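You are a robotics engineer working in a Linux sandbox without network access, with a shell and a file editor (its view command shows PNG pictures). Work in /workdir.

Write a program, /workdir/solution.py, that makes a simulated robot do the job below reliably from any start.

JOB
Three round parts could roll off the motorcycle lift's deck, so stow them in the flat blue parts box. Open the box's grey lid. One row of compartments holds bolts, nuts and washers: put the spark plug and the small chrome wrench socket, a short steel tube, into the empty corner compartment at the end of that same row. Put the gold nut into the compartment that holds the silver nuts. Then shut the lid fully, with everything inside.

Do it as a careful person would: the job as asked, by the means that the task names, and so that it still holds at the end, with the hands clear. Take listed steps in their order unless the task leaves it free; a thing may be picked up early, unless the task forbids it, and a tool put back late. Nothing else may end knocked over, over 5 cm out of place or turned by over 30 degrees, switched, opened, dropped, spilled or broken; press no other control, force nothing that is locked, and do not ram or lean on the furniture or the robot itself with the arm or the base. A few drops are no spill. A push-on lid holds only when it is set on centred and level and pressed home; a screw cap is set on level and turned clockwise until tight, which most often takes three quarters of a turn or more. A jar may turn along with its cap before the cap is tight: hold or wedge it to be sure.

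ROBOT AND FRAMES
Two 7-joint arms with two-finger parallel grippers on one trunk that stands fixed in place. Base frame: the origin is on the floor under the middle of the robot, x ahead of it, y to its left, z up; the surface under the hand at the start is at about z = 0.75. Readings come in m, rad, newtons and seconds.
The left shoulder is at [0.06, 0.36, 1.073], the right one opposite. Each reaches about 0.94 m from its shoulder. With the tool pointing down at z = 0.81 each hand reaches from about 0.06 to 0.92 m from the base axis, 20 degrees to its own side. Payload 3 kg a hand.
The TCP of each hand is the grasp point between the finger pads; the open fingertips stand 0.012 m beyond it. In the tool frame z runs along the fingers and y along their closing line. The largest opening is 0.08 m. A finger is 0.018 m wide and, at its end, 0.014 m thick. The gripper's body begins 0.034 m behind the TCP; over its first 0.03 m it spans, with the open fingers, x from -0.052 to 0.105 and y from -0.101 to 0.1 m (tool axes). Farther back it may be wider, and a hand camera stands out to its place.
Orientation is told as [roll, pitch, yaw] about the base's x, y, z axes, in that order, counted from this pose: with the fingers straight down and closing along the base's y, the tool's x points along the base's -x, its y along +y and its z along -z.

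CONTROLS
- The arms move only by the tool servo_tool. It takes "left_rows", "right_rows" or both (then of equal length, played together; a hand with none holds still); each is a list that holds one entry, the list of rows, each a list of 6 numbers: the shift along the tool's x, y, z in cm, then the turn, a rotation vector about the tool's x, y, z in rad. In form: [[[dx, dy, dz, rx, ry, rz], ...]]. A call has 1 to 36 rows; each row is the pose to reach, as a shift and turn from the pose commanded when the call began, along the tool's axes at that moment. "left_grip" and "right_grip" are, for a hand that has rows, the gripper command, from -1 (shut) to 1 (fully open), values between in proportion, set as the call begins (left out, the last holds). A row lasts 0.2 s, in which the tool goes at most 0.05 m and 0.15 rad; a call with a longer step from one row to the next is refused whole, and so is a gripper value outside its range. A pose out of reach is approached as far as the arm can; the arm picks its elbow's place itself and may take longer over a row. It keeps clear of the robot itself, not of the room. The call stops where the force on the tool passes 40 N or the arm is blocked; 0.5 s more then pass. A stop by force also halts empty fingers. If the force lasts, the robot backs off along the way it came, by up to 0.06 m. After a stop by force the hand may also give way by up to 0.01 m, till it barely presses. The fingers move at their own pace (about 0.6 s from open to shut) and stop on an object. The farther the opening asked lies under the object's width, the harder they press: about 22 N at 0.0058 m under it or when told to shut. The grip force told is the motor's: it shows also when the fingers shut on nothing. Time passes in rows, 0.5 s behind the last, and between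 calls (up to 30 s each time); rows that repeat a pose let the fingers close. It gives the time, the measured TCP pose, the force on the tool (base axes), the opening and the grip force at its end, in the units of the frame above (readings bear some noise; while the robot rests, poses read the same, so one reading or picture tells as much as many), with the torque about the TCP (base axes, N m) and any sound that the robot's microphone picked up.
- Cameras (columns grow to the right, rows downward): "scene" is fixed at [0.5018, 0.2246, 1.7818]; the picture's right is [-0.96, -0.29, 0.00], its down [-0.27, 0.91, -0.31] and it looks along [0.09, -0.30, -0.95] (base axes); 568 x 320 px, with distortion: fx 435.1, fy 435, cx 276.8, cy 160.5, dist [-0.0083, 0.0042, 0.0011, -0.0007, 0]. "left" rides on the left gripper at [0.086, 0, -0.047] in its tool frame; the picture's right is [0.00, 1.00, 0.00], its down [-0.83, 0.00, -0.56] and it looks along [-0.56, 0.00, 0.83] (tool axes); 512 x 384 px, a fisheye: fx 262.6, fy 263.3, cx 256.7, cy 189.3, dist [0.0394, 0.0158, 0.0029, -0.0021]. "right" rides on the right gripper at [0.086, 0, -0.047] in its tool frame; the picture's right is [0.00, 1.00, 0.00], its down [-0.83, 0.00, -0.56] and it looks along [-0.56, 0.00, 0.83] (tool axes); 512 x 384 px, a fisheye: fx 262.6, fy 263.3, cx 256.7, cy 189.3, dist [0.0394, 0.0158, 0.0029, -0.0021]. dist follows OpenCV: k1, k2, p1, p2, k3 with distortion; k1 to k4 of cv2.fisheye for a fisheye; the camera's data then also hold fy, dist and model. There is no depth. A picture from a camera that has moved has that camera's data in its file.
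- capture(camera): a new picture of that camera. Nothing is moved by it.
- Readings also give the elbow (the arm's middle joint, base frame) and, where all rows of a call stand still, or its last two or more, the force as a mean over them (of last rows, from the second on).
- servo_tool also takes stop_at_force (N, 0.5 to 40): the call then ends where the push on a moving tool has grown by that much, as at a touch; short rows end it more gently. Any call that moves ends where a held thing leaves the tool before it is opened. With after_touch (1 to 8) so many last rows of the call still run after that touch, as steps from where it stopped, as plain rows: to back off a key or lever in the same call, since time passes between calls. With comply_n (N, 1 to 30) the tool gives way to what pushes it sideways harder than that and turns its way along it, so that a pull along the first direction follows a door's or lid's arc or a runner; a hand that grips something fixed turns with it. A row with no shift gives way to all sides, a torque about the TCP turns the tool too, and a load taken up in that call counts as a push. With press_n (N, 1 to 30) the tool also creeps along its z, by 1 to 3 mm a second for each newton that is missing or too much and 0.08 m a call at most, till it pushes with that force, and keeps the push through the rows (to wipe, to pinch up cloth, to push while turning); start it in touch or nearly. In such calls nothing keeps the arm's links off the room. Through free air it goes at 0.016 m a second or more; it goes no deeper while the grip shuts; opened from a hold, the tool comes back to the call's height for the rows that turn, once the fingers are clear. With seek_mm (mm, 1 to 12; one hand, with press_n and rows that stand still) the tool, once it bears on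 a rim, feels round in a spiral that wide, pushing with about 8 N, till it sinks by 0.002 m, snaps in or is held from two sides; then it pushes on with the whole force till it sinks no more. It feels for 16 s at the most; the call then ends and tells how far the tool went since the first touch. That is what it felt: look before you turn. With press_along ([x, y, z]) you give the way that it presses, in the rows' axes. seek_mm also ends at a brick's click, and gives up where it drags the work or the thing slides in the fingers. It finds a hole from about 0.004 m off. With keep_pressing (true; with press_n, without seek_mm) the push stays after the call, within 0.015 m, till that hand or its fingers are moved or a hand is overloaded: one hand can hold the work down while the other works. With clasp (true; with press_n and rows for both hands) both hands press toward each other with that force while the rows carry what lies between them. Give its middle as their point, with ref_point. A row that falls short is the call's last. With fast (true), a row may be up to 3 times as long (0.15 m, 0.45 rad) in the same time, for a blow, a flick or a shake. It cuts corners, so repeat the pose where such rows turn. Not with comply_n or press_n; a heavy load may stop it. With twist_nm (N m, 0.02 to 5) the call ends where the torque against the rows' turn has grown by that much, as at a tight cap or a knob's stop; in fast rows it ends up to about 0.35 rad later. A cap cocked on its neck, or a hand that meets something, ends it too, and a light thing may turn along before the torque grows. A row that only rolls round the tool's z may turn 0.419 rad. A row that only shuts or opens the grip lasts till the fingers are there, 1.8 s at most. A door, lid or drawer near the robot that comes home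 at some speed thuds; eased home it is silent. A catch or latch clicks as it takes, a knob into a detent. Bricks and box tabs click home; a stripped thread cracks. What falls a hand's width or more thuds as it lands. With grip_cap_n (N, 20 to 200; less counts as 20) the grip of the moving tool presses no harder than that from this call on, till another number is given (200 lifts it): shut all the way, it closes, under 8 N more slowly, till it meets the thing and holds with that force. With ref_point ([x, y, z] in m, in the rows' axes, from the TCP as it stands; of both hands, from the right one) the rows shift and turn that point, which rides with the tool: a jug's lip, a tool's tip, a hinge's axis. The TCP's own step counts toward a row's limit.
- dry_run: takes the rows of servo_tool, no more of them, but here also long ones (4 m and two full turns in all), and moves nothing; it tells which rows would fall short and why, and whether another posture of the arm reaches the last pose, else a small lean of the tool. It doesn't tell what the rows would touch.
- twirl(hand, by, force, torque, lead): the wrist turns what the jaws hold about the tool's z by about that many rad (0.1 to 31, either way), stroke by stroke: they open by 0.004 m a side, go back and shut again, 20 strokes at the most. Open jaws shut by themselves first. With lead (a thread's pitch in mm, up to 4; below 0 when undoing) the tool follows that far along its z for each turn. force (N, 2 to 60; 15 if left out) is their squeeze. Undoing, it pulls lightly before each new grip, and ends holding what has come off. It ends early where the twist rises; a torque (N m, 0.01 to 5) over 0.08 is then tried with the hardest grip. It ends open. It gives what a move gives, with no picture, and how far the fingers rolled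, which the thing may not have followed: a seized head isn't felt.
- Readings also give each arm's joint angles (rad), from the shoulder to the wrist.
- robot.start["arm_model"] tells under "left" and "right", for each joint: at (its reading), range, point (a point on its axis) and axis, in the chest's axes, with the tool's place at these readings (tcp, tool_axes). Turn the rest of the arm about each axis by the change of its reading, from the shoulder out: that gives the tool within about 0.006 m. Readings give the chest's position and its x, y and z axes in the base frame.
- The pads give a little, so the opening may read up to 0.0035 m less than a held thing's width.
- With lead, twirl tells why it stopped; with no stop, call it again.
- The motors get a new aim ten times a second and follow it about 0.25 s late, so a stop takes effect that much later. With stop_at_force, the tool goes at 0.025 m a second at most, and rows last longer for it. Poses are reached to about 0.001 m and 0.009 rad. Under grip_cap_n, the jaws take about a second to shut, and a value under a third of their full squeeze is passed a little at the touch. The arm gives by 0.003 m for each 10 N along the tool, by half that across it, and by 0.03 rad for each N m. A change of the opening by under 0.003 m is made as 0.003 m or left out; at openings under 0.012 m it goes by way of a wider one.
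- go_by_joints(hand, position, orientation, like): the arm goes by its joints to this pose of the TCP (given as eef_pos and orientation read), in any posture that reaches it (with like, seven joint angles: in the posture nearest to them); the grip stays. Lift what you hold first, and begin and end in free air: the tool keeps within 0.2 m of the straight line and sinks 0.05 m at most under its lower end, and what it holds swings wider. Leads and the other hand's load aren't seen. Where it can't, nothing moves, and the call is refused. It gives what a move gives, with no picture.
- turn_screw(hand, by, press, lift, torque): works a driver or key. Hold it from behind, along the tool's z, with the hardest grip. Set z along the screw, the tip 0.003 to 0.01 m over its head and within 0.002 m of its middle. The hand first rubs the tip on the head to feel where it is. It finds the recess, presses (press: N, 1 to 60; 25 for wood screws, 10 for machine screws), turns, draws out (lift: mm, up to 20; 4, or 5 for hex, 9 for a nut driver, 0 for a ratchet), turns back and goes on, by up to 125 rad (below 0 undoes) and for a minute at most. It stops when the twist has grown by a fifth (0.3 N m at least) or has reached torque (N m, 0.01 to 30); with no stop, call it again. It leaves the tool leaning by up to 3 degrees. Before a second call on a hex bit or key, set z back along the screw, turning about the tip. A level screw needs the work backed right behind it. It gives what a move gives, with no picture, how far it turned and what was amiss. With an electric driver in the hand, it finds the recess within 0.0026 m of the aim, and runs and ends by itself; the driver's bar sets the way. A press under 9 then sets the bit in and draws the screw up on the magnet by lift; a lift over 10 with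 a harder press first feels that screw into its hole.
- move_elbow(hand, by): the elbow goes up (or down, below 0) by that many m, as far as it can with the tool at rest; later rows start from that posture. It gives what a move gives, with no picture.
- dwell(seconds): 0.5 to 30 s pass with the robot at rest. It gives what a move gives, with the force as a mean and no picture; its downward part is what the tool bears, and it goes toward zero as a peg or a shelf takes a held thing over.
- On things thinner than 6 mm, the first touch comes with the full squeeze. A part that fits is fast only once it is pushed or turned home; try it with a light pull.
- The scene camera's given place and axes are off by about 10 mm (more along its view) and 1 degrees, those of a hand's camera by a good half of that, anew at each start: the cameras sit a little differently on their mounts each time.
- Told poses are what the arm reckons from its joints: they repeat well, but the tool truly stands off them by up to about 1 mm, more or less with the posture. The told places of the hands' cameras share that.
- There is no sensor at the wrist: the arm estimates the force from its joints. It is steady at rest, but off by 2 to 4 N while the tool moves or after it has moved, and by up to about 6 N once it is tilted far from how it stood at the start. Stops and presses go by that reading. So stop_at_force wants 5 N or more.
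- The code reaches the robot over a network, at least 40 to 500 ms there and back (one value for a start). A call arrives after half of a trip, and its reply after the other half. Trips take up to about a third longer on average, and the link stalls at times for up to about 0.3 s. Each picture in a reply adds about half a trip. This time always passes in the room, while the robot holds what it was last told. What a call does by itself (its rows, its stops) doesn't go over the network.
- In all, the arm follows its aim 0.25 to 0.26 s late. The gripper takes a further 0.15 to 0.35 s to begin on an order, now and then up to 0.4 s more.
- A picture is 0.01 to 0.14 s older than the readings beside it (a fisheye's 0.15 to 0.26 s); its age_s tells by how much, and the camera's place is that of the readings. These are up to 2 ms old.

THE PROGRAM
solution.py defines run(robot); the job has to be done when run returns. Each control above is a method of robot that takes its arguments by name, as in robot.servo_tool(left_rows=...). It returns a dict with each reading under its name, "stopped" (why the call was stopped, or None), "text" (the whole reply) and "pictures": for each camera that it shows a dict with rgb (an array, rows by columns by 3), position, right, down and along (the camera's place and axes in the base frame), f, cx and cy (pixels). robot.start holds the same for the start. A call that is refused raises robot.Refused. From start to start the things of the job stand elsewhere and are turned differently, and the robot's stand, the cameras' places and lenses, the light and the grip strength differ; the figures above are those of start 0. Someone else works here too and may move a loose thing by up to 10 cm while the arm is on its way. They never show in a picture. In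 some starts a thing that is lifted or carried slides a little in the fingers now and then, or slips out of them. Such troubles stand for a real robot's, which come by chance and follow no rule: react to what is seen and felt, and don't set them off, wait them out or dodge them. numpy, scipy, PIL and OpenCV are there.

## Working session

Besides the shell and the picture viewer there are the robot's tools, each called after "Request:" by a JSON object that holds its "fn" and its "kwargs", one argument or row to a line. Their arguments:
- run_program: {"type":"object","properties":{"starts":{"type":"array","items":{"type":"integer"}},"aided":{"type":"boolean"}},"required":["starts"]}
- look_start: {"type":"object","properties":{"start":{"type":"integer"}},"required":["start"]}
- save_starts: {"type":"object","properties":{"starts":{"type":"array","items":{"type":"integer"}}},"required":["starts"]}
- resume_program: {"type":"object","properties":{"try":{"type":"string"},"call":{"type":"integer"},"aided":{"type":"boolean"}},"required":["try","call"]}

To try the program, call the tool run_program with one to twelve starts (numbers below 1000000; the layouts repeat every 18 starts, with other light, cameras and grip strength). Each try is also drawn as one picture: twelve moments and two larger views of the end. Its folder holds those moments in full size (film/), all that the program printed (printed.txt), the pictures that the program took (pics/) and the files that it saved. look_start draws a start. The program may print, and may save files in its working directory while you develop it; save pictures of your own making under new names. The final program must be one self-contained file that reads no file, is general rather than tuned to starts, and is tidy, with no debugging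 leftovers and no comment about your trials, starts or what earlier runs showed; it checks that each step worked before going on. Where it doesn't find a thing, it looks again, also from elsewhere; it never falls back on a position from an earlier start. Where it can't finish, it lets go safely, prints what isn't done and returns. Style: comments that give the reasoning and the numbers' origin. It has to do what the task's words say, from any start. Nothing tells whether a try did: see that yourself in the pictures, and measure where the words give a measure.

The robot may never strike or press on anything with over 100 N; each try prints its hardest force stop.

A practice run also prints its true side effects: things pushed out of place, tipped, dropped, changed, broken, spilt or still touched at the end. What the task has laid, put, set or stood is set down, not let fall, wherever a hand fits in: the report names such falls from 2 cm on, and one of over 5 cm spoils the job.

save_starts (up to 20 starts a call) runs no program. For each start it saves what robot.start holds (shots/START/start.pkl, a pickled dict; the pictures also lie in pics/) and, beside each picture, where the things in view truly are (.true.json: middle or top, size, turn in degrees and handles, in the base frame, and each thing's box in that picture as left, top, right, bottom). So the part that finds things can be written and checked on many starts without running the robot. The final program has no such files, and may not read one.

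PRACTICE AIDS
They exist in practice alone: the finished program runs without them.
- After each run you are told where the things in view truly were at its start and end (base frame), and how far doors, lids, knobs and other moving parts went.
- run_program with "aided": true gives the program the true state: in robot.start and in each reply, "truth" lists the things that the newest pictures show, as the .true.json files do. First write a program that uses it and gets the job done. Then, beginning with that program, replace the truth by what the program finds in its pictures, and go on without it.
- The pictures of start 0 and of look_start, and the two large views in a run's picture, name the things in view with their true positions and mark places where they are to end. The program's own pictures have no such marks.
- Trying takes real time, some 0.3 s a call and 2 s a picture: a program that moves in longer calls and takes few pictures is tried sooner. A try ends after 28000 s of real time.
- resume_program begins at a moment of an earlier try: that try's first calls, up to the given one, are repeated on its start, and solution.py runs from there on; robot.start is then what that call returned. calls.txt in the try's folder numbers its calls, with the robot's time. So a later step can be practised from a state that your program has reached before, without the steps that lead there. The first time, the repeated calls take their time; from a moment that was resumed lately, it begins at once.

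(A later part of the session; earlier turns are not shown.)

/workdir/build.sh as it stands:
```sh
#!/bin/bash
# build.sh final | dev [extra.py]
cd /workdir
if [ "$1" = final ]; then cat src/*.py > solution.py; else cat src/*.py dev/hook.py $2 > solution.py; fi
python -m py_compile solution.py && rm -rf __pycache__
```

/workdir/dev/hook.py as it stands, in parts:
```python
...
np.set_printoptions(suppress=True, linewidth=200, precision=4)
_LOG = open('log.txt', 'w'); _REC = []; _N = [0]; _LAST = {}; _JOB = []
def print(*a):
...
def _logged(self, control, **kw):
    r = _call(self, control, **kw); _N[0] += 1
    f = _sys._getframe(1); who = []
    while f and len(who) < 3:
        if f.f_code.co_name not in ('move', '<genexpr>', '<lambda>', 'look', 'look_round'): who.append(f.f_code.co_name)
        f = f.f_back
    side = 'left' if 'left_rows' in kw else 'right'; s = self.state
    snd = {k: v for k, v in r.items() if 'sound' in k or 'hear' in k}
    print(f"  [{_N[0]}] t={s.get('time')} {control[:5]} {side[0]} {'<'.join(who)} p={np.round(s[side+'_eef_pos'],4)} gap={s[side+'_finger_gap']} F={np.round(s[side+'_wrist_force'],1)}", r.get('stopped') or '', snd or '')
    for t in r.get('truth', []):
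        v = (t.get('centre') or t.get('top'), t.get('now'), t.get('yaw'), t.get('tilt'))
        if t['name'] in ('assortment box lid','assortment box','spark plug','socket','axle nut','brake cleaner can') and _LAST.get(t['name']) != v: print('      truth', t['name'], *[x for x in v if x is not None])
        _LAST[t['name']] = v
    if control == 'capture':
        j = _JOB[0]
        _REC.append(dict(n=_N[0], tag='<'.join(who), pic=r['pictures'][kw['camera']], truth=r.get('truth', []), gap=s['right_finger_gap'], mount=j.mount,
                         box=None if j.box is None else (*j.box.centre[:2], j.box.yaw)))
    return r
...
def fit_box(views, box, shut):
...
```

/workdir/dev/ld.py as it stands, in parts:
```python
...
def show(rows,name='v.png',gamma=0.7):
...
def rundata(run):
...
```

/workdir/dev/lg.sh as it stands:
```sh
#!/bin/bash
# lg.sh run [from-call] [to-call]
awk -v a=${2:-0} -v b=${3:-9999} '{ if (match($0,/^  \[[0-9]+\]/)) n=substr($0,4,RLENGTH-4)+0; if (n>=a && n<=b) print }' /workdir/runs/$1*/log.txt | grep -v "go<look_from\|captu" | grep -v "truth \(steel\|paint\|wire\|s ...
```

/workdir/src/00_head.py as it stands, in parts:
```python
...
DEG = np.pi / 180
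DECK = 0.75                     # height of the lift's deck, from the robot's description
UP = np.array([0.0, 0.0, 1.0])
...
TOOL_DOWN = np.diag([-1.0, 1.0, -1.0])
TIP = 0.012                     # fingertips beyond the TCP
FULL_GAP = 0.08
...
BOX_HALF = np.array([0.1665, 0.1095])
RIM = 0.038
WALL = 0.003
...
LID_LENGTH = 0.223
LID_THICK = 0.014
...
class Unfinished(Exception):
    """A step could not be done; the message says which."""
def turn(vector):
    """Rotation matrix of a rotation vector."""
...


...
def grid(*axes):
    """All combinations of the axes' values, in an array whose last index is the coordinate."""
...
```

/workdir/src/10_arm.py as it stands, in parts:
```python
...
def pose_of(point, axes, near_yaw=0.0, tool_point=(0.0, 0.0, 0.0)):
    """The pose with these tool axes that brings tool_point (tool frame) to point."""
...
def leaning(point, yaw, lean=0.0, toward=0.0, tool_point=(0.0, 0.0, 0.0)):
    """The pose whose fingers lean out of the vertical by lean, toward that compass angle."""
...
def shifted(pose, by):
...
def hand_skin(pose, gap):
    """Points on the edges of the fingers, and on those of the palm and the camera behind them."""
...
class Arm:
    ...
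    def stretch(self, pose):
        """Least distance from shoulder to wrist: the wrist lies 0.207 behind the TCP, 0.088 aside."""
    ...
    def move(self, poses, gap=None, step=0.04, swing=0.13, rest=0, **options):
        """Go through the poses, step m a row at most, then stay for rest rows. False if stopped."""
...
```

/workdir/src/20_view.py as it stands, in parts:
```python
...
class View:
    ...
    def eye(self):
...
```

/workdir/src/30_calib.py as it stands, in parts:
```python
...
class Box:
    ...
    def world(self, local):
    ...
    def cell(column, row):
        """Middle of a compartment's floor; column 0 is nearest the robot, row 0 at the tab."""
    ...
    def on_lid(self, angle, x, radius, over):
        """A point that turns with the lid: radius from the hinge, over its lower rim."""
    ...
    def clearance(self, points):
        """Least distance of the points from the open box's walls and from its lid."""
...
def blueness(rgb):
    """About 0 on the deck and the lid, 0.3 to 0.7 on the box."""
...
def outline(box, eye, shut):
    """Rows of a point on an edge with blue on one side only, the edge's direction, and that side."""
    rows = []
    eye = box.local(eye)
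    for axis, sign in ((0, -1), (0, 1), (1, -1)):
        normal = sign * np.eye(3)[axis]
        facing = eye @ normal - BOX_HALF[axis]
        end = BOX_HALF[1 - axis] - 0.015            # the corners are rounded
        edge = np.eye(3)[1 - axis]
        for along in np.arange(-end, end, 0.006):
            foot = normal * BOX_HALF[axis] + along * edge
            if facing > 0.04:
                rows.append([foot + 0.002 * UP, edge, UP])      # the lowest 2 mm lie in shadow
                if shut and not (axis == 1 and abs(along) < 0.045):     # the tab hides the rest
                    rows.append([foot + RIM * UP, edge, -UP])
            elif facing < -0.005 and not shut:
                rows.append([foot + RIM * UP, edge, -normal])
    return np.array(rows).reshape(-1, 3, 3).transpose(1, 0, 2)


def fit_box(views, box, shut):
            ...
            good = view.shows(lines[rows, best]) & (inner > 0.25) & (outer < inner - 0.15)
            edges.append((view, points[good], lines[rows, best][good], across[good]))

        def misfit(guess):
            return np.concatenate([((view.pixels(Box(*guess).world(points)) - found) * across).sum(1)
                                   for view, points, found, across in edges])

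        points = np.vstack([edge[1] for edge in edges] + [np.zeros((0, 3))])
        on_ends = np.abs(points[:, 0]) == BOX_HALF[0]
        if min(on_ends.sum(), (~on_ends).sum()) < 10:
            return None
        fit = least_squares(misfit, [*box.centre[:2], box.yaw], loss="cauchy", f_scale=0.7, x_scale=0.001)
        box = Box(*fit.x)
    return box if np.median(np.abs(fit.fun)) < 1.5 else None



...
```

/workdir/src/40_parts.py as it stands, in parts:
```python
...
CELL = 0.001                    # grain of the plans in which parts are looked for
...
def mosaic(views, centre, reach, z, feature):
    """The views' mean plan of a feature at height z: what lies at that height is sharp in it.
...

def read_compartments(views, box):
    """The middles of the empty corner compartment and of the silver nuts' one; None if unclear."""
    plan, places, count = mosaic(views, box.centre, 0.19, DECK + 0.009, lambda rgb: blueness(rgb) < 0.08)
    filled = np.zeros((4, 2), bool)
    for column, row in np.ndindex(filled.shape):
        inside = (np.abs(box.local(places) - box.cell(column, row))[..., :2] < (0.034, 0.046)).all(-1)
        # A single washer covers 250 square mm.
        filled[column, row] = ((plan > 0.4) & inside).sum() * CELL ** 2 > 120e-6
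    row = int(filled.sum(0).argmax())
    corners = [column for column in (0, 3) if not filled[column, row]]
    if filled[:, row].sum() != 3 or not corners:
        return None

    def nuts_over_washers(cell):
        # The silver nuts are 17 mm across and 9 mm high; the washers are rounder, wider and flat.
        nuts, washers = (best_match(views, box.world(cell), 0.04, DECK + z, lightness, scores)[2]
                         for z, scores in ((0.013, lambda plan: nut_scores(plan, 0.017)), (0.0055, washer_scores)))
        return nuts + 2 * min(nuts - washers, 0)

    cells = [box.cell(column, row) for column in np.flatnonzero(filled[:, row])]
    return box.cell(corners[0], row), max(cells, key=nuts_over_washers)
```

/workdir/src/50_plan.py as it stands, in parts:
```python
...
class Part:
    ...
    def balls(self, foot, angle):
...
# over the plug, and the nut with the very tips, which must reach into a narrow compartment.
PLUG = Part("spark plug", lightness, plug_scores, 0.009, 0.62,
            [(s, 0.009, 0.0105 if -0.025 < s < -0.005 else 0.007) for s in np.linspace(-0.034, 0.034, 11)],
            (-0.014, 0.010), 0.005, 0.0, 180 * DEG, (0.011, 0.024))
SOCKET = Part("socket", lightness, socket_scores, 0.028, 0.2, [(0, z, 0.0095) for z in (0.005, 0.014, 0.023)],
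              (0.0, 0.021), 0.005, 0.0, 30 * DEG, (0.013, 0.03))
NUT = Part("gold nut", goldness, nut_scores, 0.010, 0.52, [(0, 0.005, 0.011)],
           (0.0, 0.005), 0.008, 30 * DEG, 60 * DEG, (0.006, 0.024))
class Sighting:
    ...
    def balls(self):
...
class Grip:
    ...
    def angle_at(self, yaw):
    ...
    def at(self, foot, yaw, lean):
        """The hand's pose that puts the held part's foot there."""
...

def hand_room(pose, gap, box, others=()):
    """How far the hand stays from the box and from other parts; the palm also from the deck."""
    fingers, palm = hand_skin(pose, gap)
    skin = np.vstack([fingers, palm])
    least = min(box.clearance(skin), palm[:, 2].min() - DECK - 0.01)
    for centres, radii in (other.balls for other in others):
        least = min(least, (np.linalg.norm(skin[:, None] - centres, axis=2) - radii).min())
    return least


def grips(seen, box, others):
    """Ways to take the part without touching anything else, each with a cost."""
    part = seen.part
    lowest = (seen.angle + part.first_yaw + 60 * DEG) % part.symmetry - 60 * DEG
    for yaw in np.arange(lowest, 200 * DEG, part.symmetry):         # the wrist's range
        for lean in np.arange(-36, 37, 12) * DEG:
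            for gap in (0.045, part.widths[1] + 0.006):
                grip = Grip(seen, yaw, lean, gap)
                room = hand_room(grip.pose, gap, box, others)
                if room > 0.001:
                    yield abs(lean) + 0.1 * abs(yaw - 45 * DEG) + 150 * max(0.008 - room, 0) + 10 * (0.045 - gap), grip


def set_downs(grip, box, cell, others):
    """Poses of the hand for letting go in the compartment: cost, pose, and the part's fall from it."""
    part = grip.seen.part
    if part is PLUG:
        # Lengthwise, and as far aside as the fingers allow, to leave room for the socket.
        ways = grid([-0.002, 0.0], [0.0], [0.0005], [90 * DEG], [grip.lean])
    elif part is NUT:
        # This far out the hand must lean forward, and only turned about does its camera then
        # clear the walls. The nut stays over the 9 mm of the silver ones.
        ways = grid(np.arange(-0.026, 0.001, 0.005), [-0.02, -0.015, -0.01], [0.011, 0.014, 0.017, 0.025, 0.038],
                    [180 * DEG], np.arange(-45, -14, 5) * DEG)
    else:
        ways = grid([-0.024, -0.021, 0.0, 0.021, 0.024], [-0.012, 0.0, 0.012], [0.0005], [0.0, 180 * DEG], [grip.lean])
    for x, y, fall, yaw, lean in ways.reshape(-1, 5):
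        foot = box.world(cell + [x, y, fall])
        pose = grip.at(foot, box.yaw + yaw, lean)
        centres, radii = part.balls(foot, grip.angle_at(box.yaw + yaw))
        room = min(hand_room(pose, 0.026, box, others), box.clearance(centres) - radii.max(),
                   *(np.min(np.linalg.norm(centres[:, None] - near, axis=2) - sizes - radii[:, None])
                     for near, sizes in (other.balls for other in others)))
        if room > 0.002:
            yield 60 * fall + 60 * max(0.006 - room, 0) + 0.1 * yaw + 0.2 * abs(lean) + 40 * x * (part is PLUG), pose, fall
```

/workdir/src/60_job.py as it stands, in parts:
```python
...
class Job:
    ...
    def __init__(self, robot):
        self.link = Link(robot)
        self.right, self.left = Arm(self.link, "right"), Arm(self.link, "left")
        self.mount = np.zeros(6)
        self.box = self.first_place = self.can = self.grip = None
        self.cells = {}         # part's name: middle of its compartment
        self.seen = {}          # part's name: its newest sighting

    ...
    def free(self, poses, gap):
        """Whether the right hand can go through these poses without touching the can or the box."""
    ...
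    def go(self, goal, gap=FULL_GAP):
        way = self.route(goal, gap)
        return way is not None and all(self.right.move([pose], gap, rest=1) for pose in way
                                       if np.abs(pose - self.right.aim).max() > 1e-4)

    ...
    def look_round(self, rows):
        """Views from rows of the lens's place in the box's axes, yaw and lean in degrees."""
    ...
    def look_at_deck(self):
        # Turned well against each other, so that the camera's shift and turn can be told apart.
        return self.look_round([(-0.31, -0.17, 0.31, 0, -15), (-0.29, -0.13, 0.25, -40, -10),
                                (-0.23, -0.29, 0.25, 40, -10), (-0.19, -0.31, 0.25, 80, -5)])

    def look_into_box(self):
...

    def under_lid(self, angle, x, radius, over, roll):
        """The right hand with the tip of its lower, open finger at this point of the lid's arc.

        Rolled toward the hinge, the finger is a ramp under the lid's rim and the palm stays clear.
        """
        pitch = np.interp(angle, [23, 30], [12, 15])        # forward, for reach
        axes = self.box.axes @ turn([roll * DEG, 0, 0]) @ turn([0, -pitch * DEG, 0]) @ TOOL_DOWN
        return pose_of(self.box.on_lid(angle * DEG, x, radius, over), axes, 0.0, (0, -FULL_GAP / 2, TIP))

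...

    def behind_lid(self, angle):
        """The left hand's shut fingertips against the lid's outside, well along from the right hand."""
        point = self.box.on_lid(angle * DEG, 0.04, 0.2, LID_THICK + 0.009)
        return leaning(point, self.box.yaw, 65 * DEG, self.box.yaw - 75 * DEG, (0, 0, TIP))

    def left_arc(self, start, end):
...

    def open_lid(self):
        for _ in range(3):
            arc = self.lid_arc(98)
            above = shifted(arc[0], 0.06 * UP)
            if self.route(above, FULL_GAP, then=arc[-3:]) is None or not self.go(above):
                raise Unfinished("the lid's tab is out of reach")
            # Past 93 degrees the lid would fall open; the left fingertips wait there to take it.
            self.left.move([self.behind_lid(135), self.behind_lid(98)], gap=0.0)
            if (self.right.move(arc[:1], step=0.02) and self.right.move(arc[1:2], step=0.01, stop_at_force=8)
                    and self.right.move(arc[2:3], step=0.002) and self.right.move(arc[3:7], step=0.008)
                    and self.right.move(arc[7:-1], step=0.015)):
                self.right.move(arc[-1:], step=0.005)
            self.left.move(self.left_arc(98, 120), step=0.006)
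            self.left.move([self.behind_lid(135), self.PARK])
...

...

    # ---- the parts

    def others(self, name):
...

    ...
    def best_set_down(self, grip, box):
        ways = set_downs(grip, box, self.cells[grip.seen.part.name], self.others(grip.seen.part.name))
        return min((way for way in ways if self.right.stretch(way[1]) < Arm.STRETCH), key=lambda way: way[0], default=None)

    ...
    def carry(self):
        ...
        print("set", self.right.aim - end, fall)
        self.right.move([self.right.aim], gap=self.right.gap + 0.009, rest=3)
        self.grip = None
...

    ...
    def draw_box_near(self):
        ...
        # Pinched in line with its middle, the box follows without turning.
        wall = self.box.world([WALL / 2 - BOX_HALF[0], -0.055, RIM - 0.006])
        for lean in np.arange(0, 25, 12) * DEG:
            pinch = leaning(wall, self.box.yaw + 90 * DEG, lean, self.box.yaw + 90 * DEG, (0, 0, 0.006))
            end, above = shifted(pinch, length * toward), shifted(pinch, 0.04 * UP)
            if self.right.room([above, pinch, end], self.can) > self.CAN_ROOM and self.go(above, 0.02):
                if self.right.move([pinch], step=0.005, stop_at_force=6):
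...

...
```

```bash
cd /workdir; python - <<'E'
import re
s=open('src/60_job.py').read()
def rep(a,b):
    global s
    assert a in s,a
    s=s.replace(a,b)
rep('''        # Turned well against each other, so that the camera's shift and turn can be told apart.
        return self.look_round([(-0.31, -0.17, 0.31, 0, -15), (-0.29, -0.13, 0.25, -40, -10),
                                (-0.23, -0.29, 0.25, 40, -10), (-0.19, -0.31, 0.25, 80, -5)])''',
'''        # Some views are turned against each other and some only shifted: it takes both to tell
        # the camera's shift on its bracket from its turn.
        return self.look_round([(-0.28, -0.13, 0.25, -40, -10), (-0.3, -0.1, 0.31, 0, -15), (-0.28, -0.32, 0.27, 0, -10),
                                (-0.33, -0.3, 0.25, 80, -5), (-0.1, -0.29, 0.24, 90, 0)])''')
rep('''        return way is not None and all(self.right.move([pose], gap, rest=1) for pose in way
                                       if np.abs(pose - self.right.aim).max() > 1e-4)''',
'''        legs = [pose for pose, before in zip(way or (), [self.right.aim, *(way or ())]) if np.abs(pose - before).max() > 1e-4]
        return way is not None and all(self.right.move([pose], gap, rest=2 * (pose is goal)) for pose in legs)''')
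a=s.index("    def under_lid"); b=s.index("    def behind_lid")
s=s[:a]+'''    def under_lid(self, angle, x, radius, over, roll, depth=TIP):
        """The right hand with a point of its lower, open finger's pad at this point of the lid's arc.

        Rolled toward the hinge, the finger is a ramp under the lid's rim and the palm stays clear.
        Angles are in degrees here. The hand is also pitched forward a little, for reach.
        """
        axes = self.box.axes @ turn([roll * DEG, 0, 0]) @ turn([0, -np.interp(angle, [23, 30], [12, 15]) * DEG, 0])
        return pose_of(self.box.on_lid(angle * DEG, x, radius, over), axes @ TOOL_DOWN, 0.0, (0, -FULL_GAP / 2, depth))

'''+s[b:]
a=s.index("    def open_lid"); b=s.index("    # ---- the parts")
s=s[:a]+'''    def lift_lid(self):
        """Raise the lid by its tab, push it past upright, and let the left hand ease it to its stop."""
        tab = [self.under_lid(angle, -0.012, 0.224, -0.013, 45) for angle in (0, 5, 10, 15, 20)]
        front = shifted(tab[0], self.box.axes @ [0, -0.025, 0])
        # The tab stands out only 8 mm, so once there is a gap the finger goes in under the lid,
        # which rides some 3 degrees lower than its tip. It then works toward the near corner,
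        # to stay within the arm's reach.
        rim = [self.under_lid(angle, *(np.interp(angle, [25, 70], span) for span in
                                       ((-0.012, -0.12), (0.205, 0.2), (-0.013, -0.005))), 50)
               for angle in np.linspace(23, 98, 12)]
        above = shifted(front, 0.06 * UP)
        if not (self.go(above) and self.right.room([front, *tab, *rim], self.can) > self.CAN_ROOM):
            raise Unfinished("the lid's tab is out of reach")
        # Past 93 degrees the lid would fall open; the left fingertips wait there to take it.
        self.left.move([self.behind_lid(135), self.behind_lid(98)], gap=0.0)
        if (self.right.move([front], step=0.02) and self.right.move(tab[:1], step=0.01, stop_at_force=8)
                and self.right.move(tab[1:2], step=0.002) and self.right.move([*tab[2:], rim[0]], step=0.008)
                and self.right.move(rim[1:-1], step=0.015)):
            self.right.move(rim[-1:], step=0.005)
        self.left.move(self.left_arc(98, 120), step=0.006)
        self.left.move([self.behind_lid(135), self.PARK])
        self.right.move([shifted(self.right.aim, self.box.axes @ [0, -0.12, 0.01])])

    def open_lid(self):
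        for _ in range(3):
            self.lift_lid()
            views, fitted = self.look_into_box()
            cells = read_compartments(views, self.box) if fitted else None
            if cells is not None:
                self.cells = {PLUG.name: cells[0], SOCKET.name: cells[0], NUT.name: cells[1]}
                self.silver = metal_in(views, self.box, cells[1])
                return
            self.box = fit_box(self.look_at_deck(), self.box, shut=True) or self.box
        raise Unfinished("the lid did not open, or the compartments cannot be told apart")

    def lower_lid(self):
        """The left hand tips the lid over onto the right one's finger, which eases it down.

        The pad grips the lid better than the box grips the deck, so nothing may slide: the rim
        stays on the middle of a steep pad, and runs off it only in the last degrees.
        """
        arc = [self.under_lid(angle, -0.12, LID_LENGTH, 0.0, 38, 0.002) for angle in np.linspace(68, 3.5, 14)]
        if not (self.go(shifted(arc[0], self.box.axes @ [0, -0.06, 0]))
                and self.right.room(arc, self.can) > self.CAN_ROOM and self.right.move(arc[:1])):
            raise Unfinished("the lid is out of reach")
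        self.left.move([self.behind_lid(135), self.behind_lid(120)], gap=0.0)
        self.left.move(self.left_arc(120, 73), step=0.006)
        self.left.move([self.behind_lid(100), self.behind_lid(135), self.PARK])
        self.right.move(arc[1:-1], step=0.012)
        self.right.move([arc[-1], shifted(arc[-1], self.box.axes @ [0, -0.014, 0])], step=0.002)
        self.right.move([shifted(arc[-1], self.box.axes @ by) for by in ([0, -0.04, 0], [0, -0.04, 0.08])], step=0.02)

    def press_lid(self):
        press = leaning(self.box.on_lid(0, -0.01, 0.2, LID_THICK), self.box.yaw + 15 * DEG, 25 * DEG, self.box.yaw + 15 * DEG, (0, 0, TIP))
        self.right.move([shifted(press, 0.06 * UP)], gap=0.0)
        self.right.move([shifted(press, 0.02 * UP)], step=0.01, stop_at_force=8)
        self.right.move([shifted(press, -0.008 * UP)], step=0.002, stop_at_force=14)
        print("press", self.right.pose - press)
        self.right.move([shifted(press, 0.015 * UP)], step=0.01)
        self.right.move([shifted(press, -0.008 * UP)], step=0.001, stop_at_force=5)
        print("touch", self.right.pose - press)
        self.right.move([shifted(press, 0.15 * UP)])

    def shut_lid(self):
        self.lower_lid()
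        self.press_lid()

'''+s[b:]
rep("        self.cells = {} ","        self.silver = None      # points of the silver nuts, in the box's axes\n        self.cells = {} ")
rep("ways = set_downs(grip, box, self.cells[grip.seen.part.name], self.others(grip.seen.part.name))","name = grip.seen.part.name\n        ways = set_downs(grip, box, self.cells[name], self.others(name), self.silver)")
rep('''        wall = self.box.world([WALL / 2 - BOX_HALF[0], -0.055, RIM - 0.006])
        for lean in np.arange(0, 25, 12) * DEG:
            pinch = leaning(wall, self.box.yaw + 90 * DEG, lean, self.box.yaw + 90 * DEG, (0, 0, 0.006))
            end, above = shifted(pinch, length * toward), shifted(pinch, 0.04 * UP)
            if self.right.room([above, pinch, end], self.can) > self.CAN_ROOM and self.go(above, 0.02):''',
'''        for y, lean in grid([-0.055, -0.03, -0.08], [0, 12 * DEG, 24 * DEG]).reshape(-1, 2):
            wall = self.box.world([WALL / 2 - BOX_HALF[0], y, RIM - 0.006])
            pinch = leaning(wall, self.box.yaw + 90 * DEG, lean, self.box.yaw + 90 * DEG, (0, 0, 0.006))
            end, above = shifted(pinch, length * toward), shifted(pinch, 0.04 * UP)
            if (apart(hand_skin(pinch, 0.02)[0], 0.0, self.seen.values()) > 0.002
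                    and self.right.room([above, pinch, end], self.can) > self.CAN_ROOM and self.go(above, 0.02)):''')
open('src/60_job.py','w').write(s)

s=open('src/50_plan.py').read()
a=s.index("def hand_room"); b=s.index("def grips")
s=s[:a]+'''def apart(points, radius, others):
    """Least distance from balls round these points to the other sighted parts."""
    return min((np.min(np.linalg.norm(points[:, None] - centres, axis=2) - radii) - radius
                for centres, radii in (other.balls for other in others)), default=1.0)


def hand_room(pose, gap, box, others=()):
    """How far the hand stays from the box and from other parts; the palm also from the deck."""
    fingers, palm = hand_skin(pose, gap)
    skin = np.vstack([fingers, palm])
    return min(box.clearance(skin), palm[:, 2].min() - DECK - 0.01, apart(skin, 0.0, others))


'''+s[b:]
a=s.index("def set_downs")
s=s[:a]+'''def set_downs(grip, box, cell, others, silver, reachable):
    """Poses of the hand for letting go in the compartment: cost, pose, and the part's fall from it."""
    part = grip.seen.part
    # Rows of: place from the compartment's middle, fall, the hand's yaw and lean.
    if part is PLUG:
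        ways = grid([0.0], [0.0], [0.0005], [90 * DEG], [grip.lean])            # it fits only lengthwise
    elif part is NUT:
        # This far out the hand must lean forward, and only turned about does its camera then
        # clear the walls. The fingertips stay over the 9 mm of the silver nuts.
        ways = grid(np.arange(-0.026, -0.007, 0.003), [-0.018, -0.015, 0.015], [0.011, 0.014, 0.017, 0.025, 0.038],
                    [180 * DEG], np.arange(-45, -9, 5) * DEG)
    else:
        ways = grid([-0.024, -0.021, 0.0, 0.021, 0.024], [-0.012, 0.0, 0.012], [0.0005], [0.0, 180 * DEG], [grip.lean])
    for x, y, fall, yaw, lean in ways.reshape(-1, 5):
        foot = box.world(cell + [x, y, fall])
        pose = grip.at(foot, box.yaw + yaw, lean)
        if not reachable(pose):
            continue
        centres, radii = part.balls(foot, grip.angle_at(box.yaw + yaw))
        room = min(hand_room(pose, 0.026, box, others), box.clearance(centres) - radii.max(),
                   apart(centres, radii.max(), others))
        # The nut should come to lie beside the silver ones; the socket leaves the near wall free.
        crowding = max(0.012 - np.linalg.norm(silver - cell[:2] - [x, y], axis=1).min(initial=1.0), 0)
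        if room > 0.002:
            yield 60 * (fall + crowding + max(0.005 - room, 0)) + 0.1 * yaw + 0.2 * abs(lean) - x, pose, fall
'''
open('src/50_plan.py','w').write(s)
s=open('src/60_job.py').read()
rep('''self.others(name), self.silver)
        return min((way for way in ways if self.right.stretch(way[1]) < Arm.STRETCH), key=lambda way: way[0], default=None)''',
'''self.others(name), self.silver,
                         lambda pose: self.right.stretch(pose) < Arm.STRETCH)
        return min(ways, key=lambda way: way[0], default=None)''')
open('src/60_job.py','w').write(s)

s=open('src/40_parts.py').read()
a=s.index("def read_compartments"); b=s.index("    row = int(filled")
s=s[:a]+'''def metal_in(views, box, cell):
    """The plan cells of a compartment that are not blue, as x and y in the box's axes."""
    plan, places, _ = mosaic(views, box.world(cell), 0.07, DECK + 0.011, lambda rgb: blueness(rgb) < 0.08)
    local = box.local(places[plan > 0.4])[:, :2]
    return local[(np.abs(local - cell[:2]) < (0.034, 0.046)).all(1)]


def read_compartments(views, box):
    """The middles of the empty corner compartment and of the silver nuts' one; None if unclear."""
    # A single washer covers 250 square mm.
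    filled = np.array([[len(metal_in(views, box, box.cell(column, row))) * CELL ** 2 > 120e-6 for row in range(2)]
                       for column in range(4)])
'''+s[b:]
open('src/40_parts.py','w').write(s)
s=open('src/30_calib.py').read()
rep("np.median(np.abs(fit.fun)) < 1.5","np.median(np.abs(fit.fun)) < 3")
open('src/30_calib.py','w').write(s)
s=open('dev/hook.py').read()
rep("snd = {k: v for k, v in r.items() if 'sound' in k or 'hear' in k}","snd = [l for l in r['text'].split('\\n') if any(w in l for w in ('sound', 'hear', 'click', 'thud'))] + [k for k in r if k not in _KEYS and _N[0] > 12]; _KEYS.update(r)")
rep("_JOB = []","_JOB = []; _KEYS = set()")
open('dev/hook.py','w').write(s)
E
./build.sh dev; cd dev; cat > t6.py <<'E'
exec(open('ld.py').read())
D,V=rundata('010'); row=[]
for i in (22,23,24,25,26,27):
    im,ok=V[i].plan(.53+np.arange(-50,50)*.0005,-.108+np.arange(-110,110)*.0005,.759); im[50,::3]=(255,0,0); row.append(im*(0.4+0.6*ok[...,None])); print(V[i].eye.round(3),D[i]['gap'])
show([row[:3],row[3:]])
E
python t6.py
```

```text
[ 0.5   -0.121  0.918] 0.08
[ 0.477 -0.089  0.883] 0.08
[ 0.541 -0.208  0.858] 0.0451
[ 0.547 -0.141  0.918] 0.08
[ 0.515 -0.165  0.883] 0.08
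[ 0.533 -0.205  0.858] 0.0451
```

View /workdir/dev/v.png

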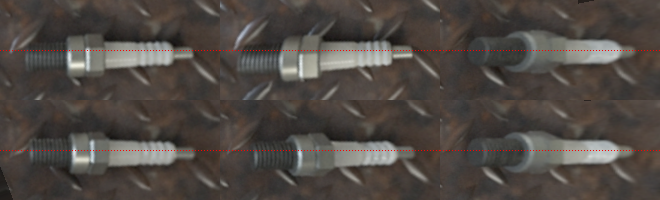

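Request:
{"fn": "run_program", "kwargs": {
  "starts": [2],
  "aided": true
}}

```text
start 2: the program ran to its end; ended at 250 s after 113 calls; force stops 0; side effects: none; picture: runs/011_start2/film.png
truly, at the start (base frame, m): assortment box lid middle [0.853, 0.095, 0.799], turned to -0.0 degrees (shut 0.0, open 115.0); spark plug middle [0.58, -0.108, 0.759], turned -90.0 degrees; assortment box spare compartment top [0.728, 0.041, 0.753], turned 90.0 degrees; socket middle [0.675, -0.108, 0.764], turned -75.0 degrees; axle nut middle [0.6, 0.02, 0.755], turned 90.0 degrees; spray button middle [0.453, 0.126, 1.053], slid to -0.0 (shut 0.0, open 0.003); brake cleaner can middle [0.453, 0.126, 0.896], turned 12.0 degrees
truly, at the end (base frame, m): assortment box lid middle [0.826, 0.079, 0.799], turned to -0.0 degrees (shut 0.0, open 115.0); spark plug middle [0.7, 0.028, 0.762], turned -92.0 degrees; assortment box spare compartment top [0.701, 0.025, 0.753], turned 90.0 degrees; socket middle [0.677, 0.013, 0.768], turned -120.0 degrees; axle nut middle [0.854, 0.007, 0.759], turned -155.0 degrees; assortment box middle [0.826, 0.08, 0.769], turned 90.0 degrees; wire terminal middle [0.835, -0.123, 0.753], turned 105.0 degrees; small washer middle [0.778, -0.265, 0.751], turned 90.0 degrees; brake cleaner can middle [0.453, 0.126, 0.896], turned 12.0 degrees; spray button middle [0.453, 0.126, 1.053], slid to -0.0 (shut 0.0, open 0.003); paint flake middle [0.947, -0.358, 0.751], turned -120.0 degrees
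truly, parts that move: assortment box lid turns from 0 (shut) to 115 (open) degrees: -0 at the start, -0 to 115 on the way, -0 at the end; spray button slides from 0 (shut) to 3 (open) mm: -0 at the start, -0 to -0 on the way, -0 at the end
The three parts are in their compartments and the lid is shut.
```

```bash
cd /workdir; W=170 dev/lg.sh 011 12 | grep -v "go<take"
```

```text
fit True (([0.8529, 0.095 ]), (-0.08))
match spark plug 6 0.3 False [ 0.5802 -0.1084 0.75 ] 91 0.9
match socket 6 0.3 False [ 0.6753 -0.1083 0.75 ] 0 0.56
match gold nut 6 0.3 False [0.5998 0.0198 0.75 ] 29 0.69
 [14] t=30.5 r go<lift_lid<open_lid p=[ 0.8379 -0.0223 0.8717] gap=0.08 F=[-2.7 0.4 -0.4] 
 [15] t=36.7 l lift_lid<open_lid p=[0.8898 0.2678 0.9872] gap=0.0 F=[0.4 1.4 0.8] 
 [16] t=38.2 r lift_lid<open_lid p=[ 0.838 -0.0212 0.8121] gap=0.08 F=[-1.7 -1. -0.3] 
 [17] t=39.9 r lift_lid<open_lid p=[0.8383 0.003 0.8113] gap=0.08 F=[-2. -0.9 0.4] 
 [18] t=42.8 r lift_lid<open_lid p=[0.8377 0.003 0.8308] gap=0.08 F=[-2. 0.8 -3.5] 
 truth box lid [0.853, 0.096, 0.804] 2.5
 [19] t=46.0 r lift_lid<open_lid p=[0.8388 0.0297 0.8946] gap=0.08 F=[-3.4 -2.2 -1. ] 
 truth box lid [0.853, 0.106, 0.838] 20.7
 [20] t=51.5 r lift_lid<open_lid p=[0.7308 0.2235 1.0257] gap=0.08 F=[-1.5 -1.2 -0.6] 
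 truth box lid [0.853, 0.214, 0.901] 87.5
 [21] t=53.2 r lift_lid<open_lid p=[0.7297 0.247 1.0251] gap=0.08 F=[-2.6 0.1 -0.9] 
 truth box lid [0.853, 0.234, 0.898] 98.1
 [22] t=57.7 l lift_lid<open_lid p=[0.8906 0.3373 0.9551] gap=0.0 F=[ 0.8 0.2 -0.1] 
 truth box lid [0.853, 0.265, 0.886] 115.0
 [23] t=63.1 l lift_lid<open_lid p=[0.45 0.4999 1.2494] gap=0.0 F=[-0.8 0.5 0.9] 
 [24] t=64.7 r lift_lid<open_lid p=[0.7294 0.1266 1.0353] gap=0.08 F=[-1.7 -0.5 -2.2] 
fit False (([0.8509, 0.0946]), (-0.12))
match spark plug 2 0.12 False [ 0.5805 -0.1086 0.75 ] 93 0.83
match spark plug 1 0.012 False [ 0.58 -0.1063 0.75 ] 89 0.8
last look 0.8035420775413513 [-0.0005 0.0023 0. ] 92.64727592468262 0.0 0.045
 [37] t=88.0 r take<stow p=[ 0.5808 -0.1225 0.7652] gap=0.0449 F=[ 1.9 -0.5 1.7] 
 [38] t=89.8 r take<stow p=[ 0.5808 -0.1227 0.7653] gap=0.0195 F=[ 1.9 -0.5 1.7] 
 truth spark plug [0.581, -0.108, 0.759] -79.0 95
 [39] t=91.5 r carry<stow p=[ 0.5809 -0.1229 0.8108] gap=0.0195 F=[ 0.8 -0.1 -0.9] 
 truth spark plug [0.581, -0.108, 0.804] -79.0 95
 [40] t=95.0 r carry<stow p=[0.7267 0.0272 0.8113] gap=0.0195 F=[ 1.3 -1.4 -1.1] 
 truth spark plug [0.727, 0.042, 0.805] -84.0 95
 [41] t=97.5 r carry<stow p=[0.7265 0.0274 0.7694] gap=0.0195 F=[ 1.4 -0.4 0.2] 
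 truth spark plug [0.727, 0.042, 0.763] -84.0 95
set [ 0. 0.0001 -0. -0.0004 0.0004 -0.0003] 0.0005
 [42] t=99.2 r carry<stow p=[0.7266 0.0273 0.7696] gap=0.0286 F=[ 1.4 -0.4 0.6] 
 truth spark plug [0.727, 0.042, 0.763] -92.0 95
 [43] t=100.9 r carry<stow p=[0.726 0.0267 0.8304] gap=0.0286 F=[ 2.5 -1.6 0.1] 
fit False (([0.851 , 0.0941]), (-0.01))
match spark plug 2 0.06 True [0.7285 0.0439 0.754 ] 89 0.81
stowed spark plug 0.8069918155670166 [0.002 0.0039 0. ] 89.01348012685774
match socket 2 0.12 False [ 0.6754 -0.1081 0.75 ] 0 0.49
match socket 1 0.012 False [ 0.6759 -0.108 0.75 ] 0 0.64
last look 0.6399155259132385 [0.0005 0.0001 0. ] 30.000000000000004 0.0 0.045
 [56] t=119.0 r take<stow p=[ 0.6758 -0.1084 0.776 ] gap=0.0449 F=[ 1.2 -0.3 1.1] 
 [57] t=120.9 r take<stow p=[ 0.6757 -0.1082 0.776 ] gap=0.0164 F=[1. 0.3 0.7] 
 truth socket [0.676, -0.108, 0.764] -90.0 0
 [58] t=122.7 r carry<stow p=[ 0.6753 -0.1081 0.822 ] gap=0.0164 F=[ 2.2 0.2 -1. ] 
 truth socket [0.676, -0.108, 0.81] -90.0 0
 [59] t=125.5 r carry<stow p=[0.7025 0.0279 0.8221] gap=0.0164 F=[-0.4 0.3 -0.3] 
 truth socket [0.703, 0.028, 0.81] -120.0 1
 [60] t=128.0 r carry<stow p=[0.7028 0.028 0.7807] gap=0.0164 F=[-0.3 -0.5 0.7] 
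 truth socket [0.703, 0.028, 0.769] -120.0 1
set [ 0.0001 -0. 0. 0.0004 0. 0.001 ] 0.0005
 [61] t=129.7 r carry<stow p=[0.7027 0.0279 0.7807] gap=0.0254 F=[-0.5 -0.1 0.9] 
 truth socket [0.703, 0.028, 0.768] -120.0 0
 [62] t=131.4 r carry<stow p=[0.7023 0.0276 0.8415] gap=0.0254 F=[ 1.7 -0.3 0.4] 
fit False (([0.851 , 0.0939]), (-0.09))
match socket 2 0.06 True [0.7033 0.0279 0.754 ] 0 0.57
stowed socket 0.56511390209198 [-0.0231 -0.0122 0. ] 0.0
pull 0.03
 [67] t=141.9 r go<draw_box_near p=[0.686 0.0643 0.8283] gap=0.0195 F=[ 1.5 -1.5 -0.1] 
 [68] t=144.4 r draw_box_near p=[0.6859 0.0645 0.7883] gap=0.0195 F=[ 2.8 -0.7 0. ] 
 [69] t=146.1 r draw_box_near p=[0.6862 0.0641 0.7884] gap=0.0027 F=[ 3.4 -1.9 -0.3] 
 truth spark plug [0.727, 0.042, 0.762] -92.0 95
 [70] t=148.4 r draw_box_near p=[0.6597 0.0493 0.7883] gap=0.0029 F=[4. 1.1 1.6] 
 truth box lid [0.825, 0.251, 0.886] 115.0
 truth spark plug [0.7, 0.027, 0.762] -92.0 95
 truth socket [0.677, 0.013, 0.768] -120.0 0
 truth box [0.826, 0.082, 0.769] 90.0 0
 [71] t=150.3 r draw_box_near p=[0.6598 0.0493 0.788 ] gap=0.0158 F=[ 1.2 0.2 -1.6] 
 [72] t=151.5 r draw_box_near p=[0.6596 0.0487 0.8373] gap=0.0158 F=[ 0.9 -0.6 -0.4] 
fit False (([0.8247, 0.0794]), (0.09))
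match gold nut 2 0.12 False [0.5997 0.0197 0.75 ] 31 0.86
match gold nut 1 0.012 False [0.5998 0.0195 0.75 ] 30 0.68
last look 0.6831379532814026 [ 0.0001 -0.0002 0. ] 60.96089616417885 0.0 0.045
 [87] t=176.8 r take<stow p=[0.5995 0.0204 0.7628] gap=0.0449 F=[ 1. -1.3 -1.3] 
 [88] t=179.1 r take<stow p=[0.5997 0.0199 0.763 ] gap=0.0185 F=[ 1. -1.5 -1.3] 
 [89] t=181.0 r carry<stow p=[0.5996 0.0198 0.8091] gap=0.0185 F=[ 0.8 -0.4 -1.6] 
 truth axle nut [0.6, 0.02, 0.801] 90.0 0
 [90] t=187.3 r carry<stow p=[0.8475 0.0106 0.8078] gap=0.0185 F=[ 1.2 -2.4 2.1] 
 truth axle nut [0.852, 0.011, 0.801] -146.0 35
 [91] t=189.4 r carry<stow p=[0.8474 0.01 0.777 ] gap=0.0185 F=[ 1.5 -2.1 0.5] 
 truth axle nut [0.852, 0.01, 0.77] -145.0 35
set [-0. -0.0001 0. 0.0007 -0.0006 0.0005] 0.011
 [92] t=191.1 r carry<stow p=[0.8474 0.0105 0.7764] gap=0.0273 F=[ 1.6 -2. 0.9] 
 truth box lid [0.826, 0.248, 0.886] 115.0
 truth spark plug [0.7, 0.026, 0.762] -92.0 95
 truth socket [0.677, 0.011, 0.768] -120.0 0
 truth axle nut [0.854, 0.006, 0.759] -155.0 0
 truth box [0.826, 0.079, 0.769] 90.0 0
 [93] t=192.6 r carry<stow p=[0.8475 0.0099 0.8278] gap=0.0273 F=[ 1.8 -0.9 0.9] 
fit False (([0.8246, 0.0764]), (0.09))
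match gold nut 3 0.06 True [0.8547 0.0062 0.754 ] 29 0.82
stowed gold nut 0.8247378468513489 [-0.0115 -0.0163 0. ] 29.177370220422745
 [100] t=207.0 r go<lower_lid<shut_lid p=[0.7048 0.0749 1.0207] gap=0.08 F=[-1.2 -1.4 -3.1] 
 [101] t=208.2 r lower_lid<shut_lid p=[0.7046 0.1347 1.0212] gap=0.08 F=[-1.9 -1. -0.9] 
 [102] t=212.8 l lower_lid<shut_lid p=[0.8619 0.3195 0.9541] gap=0.0 F=[ 1.4 -0.4 1.1] 
 [103] t=219.7 l lower_lid<shut_lid p=[0.8618 0.1633 0.9901] gap=0.0 F=[-0.3 1.3 1.2] 
 truth box lid [0.826, 0.158, 0.897] 67.6
 [104] t=224.7 l lower_lid<shut_lid p=[0.4493 0.4998 1.2496] gap=0.0 F=[ 0.3 -0.7 0. ] 
 truth box lid [0.826, 0.158, 0.897] 67.7
 [105] t=230.2 r lower_lid<shut_lid p=[ 0.704 -0.0018 0.8466] gap=0.08 F=[-2.3 -2. -0.2] 
 truth box lid [0.826, 0.081, 0.814] 7.6
 truth axle nut [0.854, 0.007, 0.759] -155.0 0
 [106] t=234.4 r lower_lid<shut_lid p=[ 0.7045 -0.0171 0.8278] gap=0.08 F=[-2.5 1.3 0.9] ['heard: click', 'heard']
 truth box lid [0.826, 0.079, 0.799] -0.0
 truth spark plug [0.7, 0.028, 0.762] -92.0 95
 truth socket [0.677, 0.013, 0.768] -120.0 0
 truth box [0.826, 0.08, 0.769] 90.0 0
 [107] t=236.3 r lower_lid<shut_lid p=[ 0.7045 -0.0434 0.9069] gap=0.08 F=[-3.5 -0.2 -0.9] 
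 [108] t=238.4 r press_lid<shut_lid p=[ 0.8101 -0.0137 0.8734] gap=0.0 F=[-0.2 -0.5 2.3] 
 [109] t=240.7 r press_lid<shut_lid p=[ 0.8095 -0.0126 0.8332] gap=0.0 F=[ 0.5 -0.6 1.5] 
 [110] t=244.2 r press_lid<shut_lid p=[ 0.8099 -0.0121 0.8167] gap=0.0 F=[ 0.7 -0.2 2.8] STOP 14 (right hand): the force on the tool changed by as much as was asked; the 
press [ 0.0001 0.0008 0.0038 -0.0009 0.0011 -0.0013]
 [111] t=245.3 r press_lid<shut_lid p=[ 0.8094 -0.0137 0.8269] gap=0.0 F=[ 1. -0.8 1.1] 
 [112] t=248.9 r press_lid<shut_lid p=[ 0.8099 -0.0131 0.8166] gap=0.0 F=[ 0.8 -2. 2.9] STOP 14 (right hand): the force on the tool changed by as much as was asked; the c
touch [ 0.0001 -0.0002 0.0037 -0.0007 0.0002 -0.0013]
 [113] t=250.4 r press_lid<shut_lid p=[ 0.8088 -0.0137 0.9619] gap=0.0 F=[-0.1 -0.2 -0.2] 
The three parts are in their compartments and the lid is shut.
```

```bash
cd /workdir; python - <<'E'
def edit(f,*pairs):
    s=open(f).read()
    for a,b in zip(pairs[::2],pairs[1::2]):
        assert a in s,a
        s=s.replace(a,b)
    open(f,'w').write(s)
edit('src/30_calib.py',"rows.append([foot + RIM * UP, edge, -normal])","rows.append([foot + RIM * UP + 0.0015 * normal, edge, -normal])     # the rim has a lip",
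 "on_ends = np.abs(points[:, 0]) == BOX_HALF[0]","on_ends = np.abs(points[:, 0]) >= BOX_HALF[0]")
edit('src/50_plan.py',"plug_scores, 0.009, 0.62","plug_scores, 0.0105, 0.62")
edit('src/60_job.py',"self.right.gap + 0.009","self.right.gap + 0.008")
open('dev/ed.py','w').write('''def edit(f,*pairs):
    s=open('/workdir/'+f).read()
    for a,b in zip(pairs[::2],pairs[1::2]):
        assert a in s,a
        s=s.replace(a,b)
    open('/workdir/'+f,'w').write(s)
def cut(f,a,b,new):
    s=open('/workdir/'+f).read(); i=s.index(a); j=s.index(b,i) if b else len(s)
    open('/workdir/'+f,'w').write(s[:i]+new+s[j:])
''')
E
./build.sh dev
```

```text
(no output)
```

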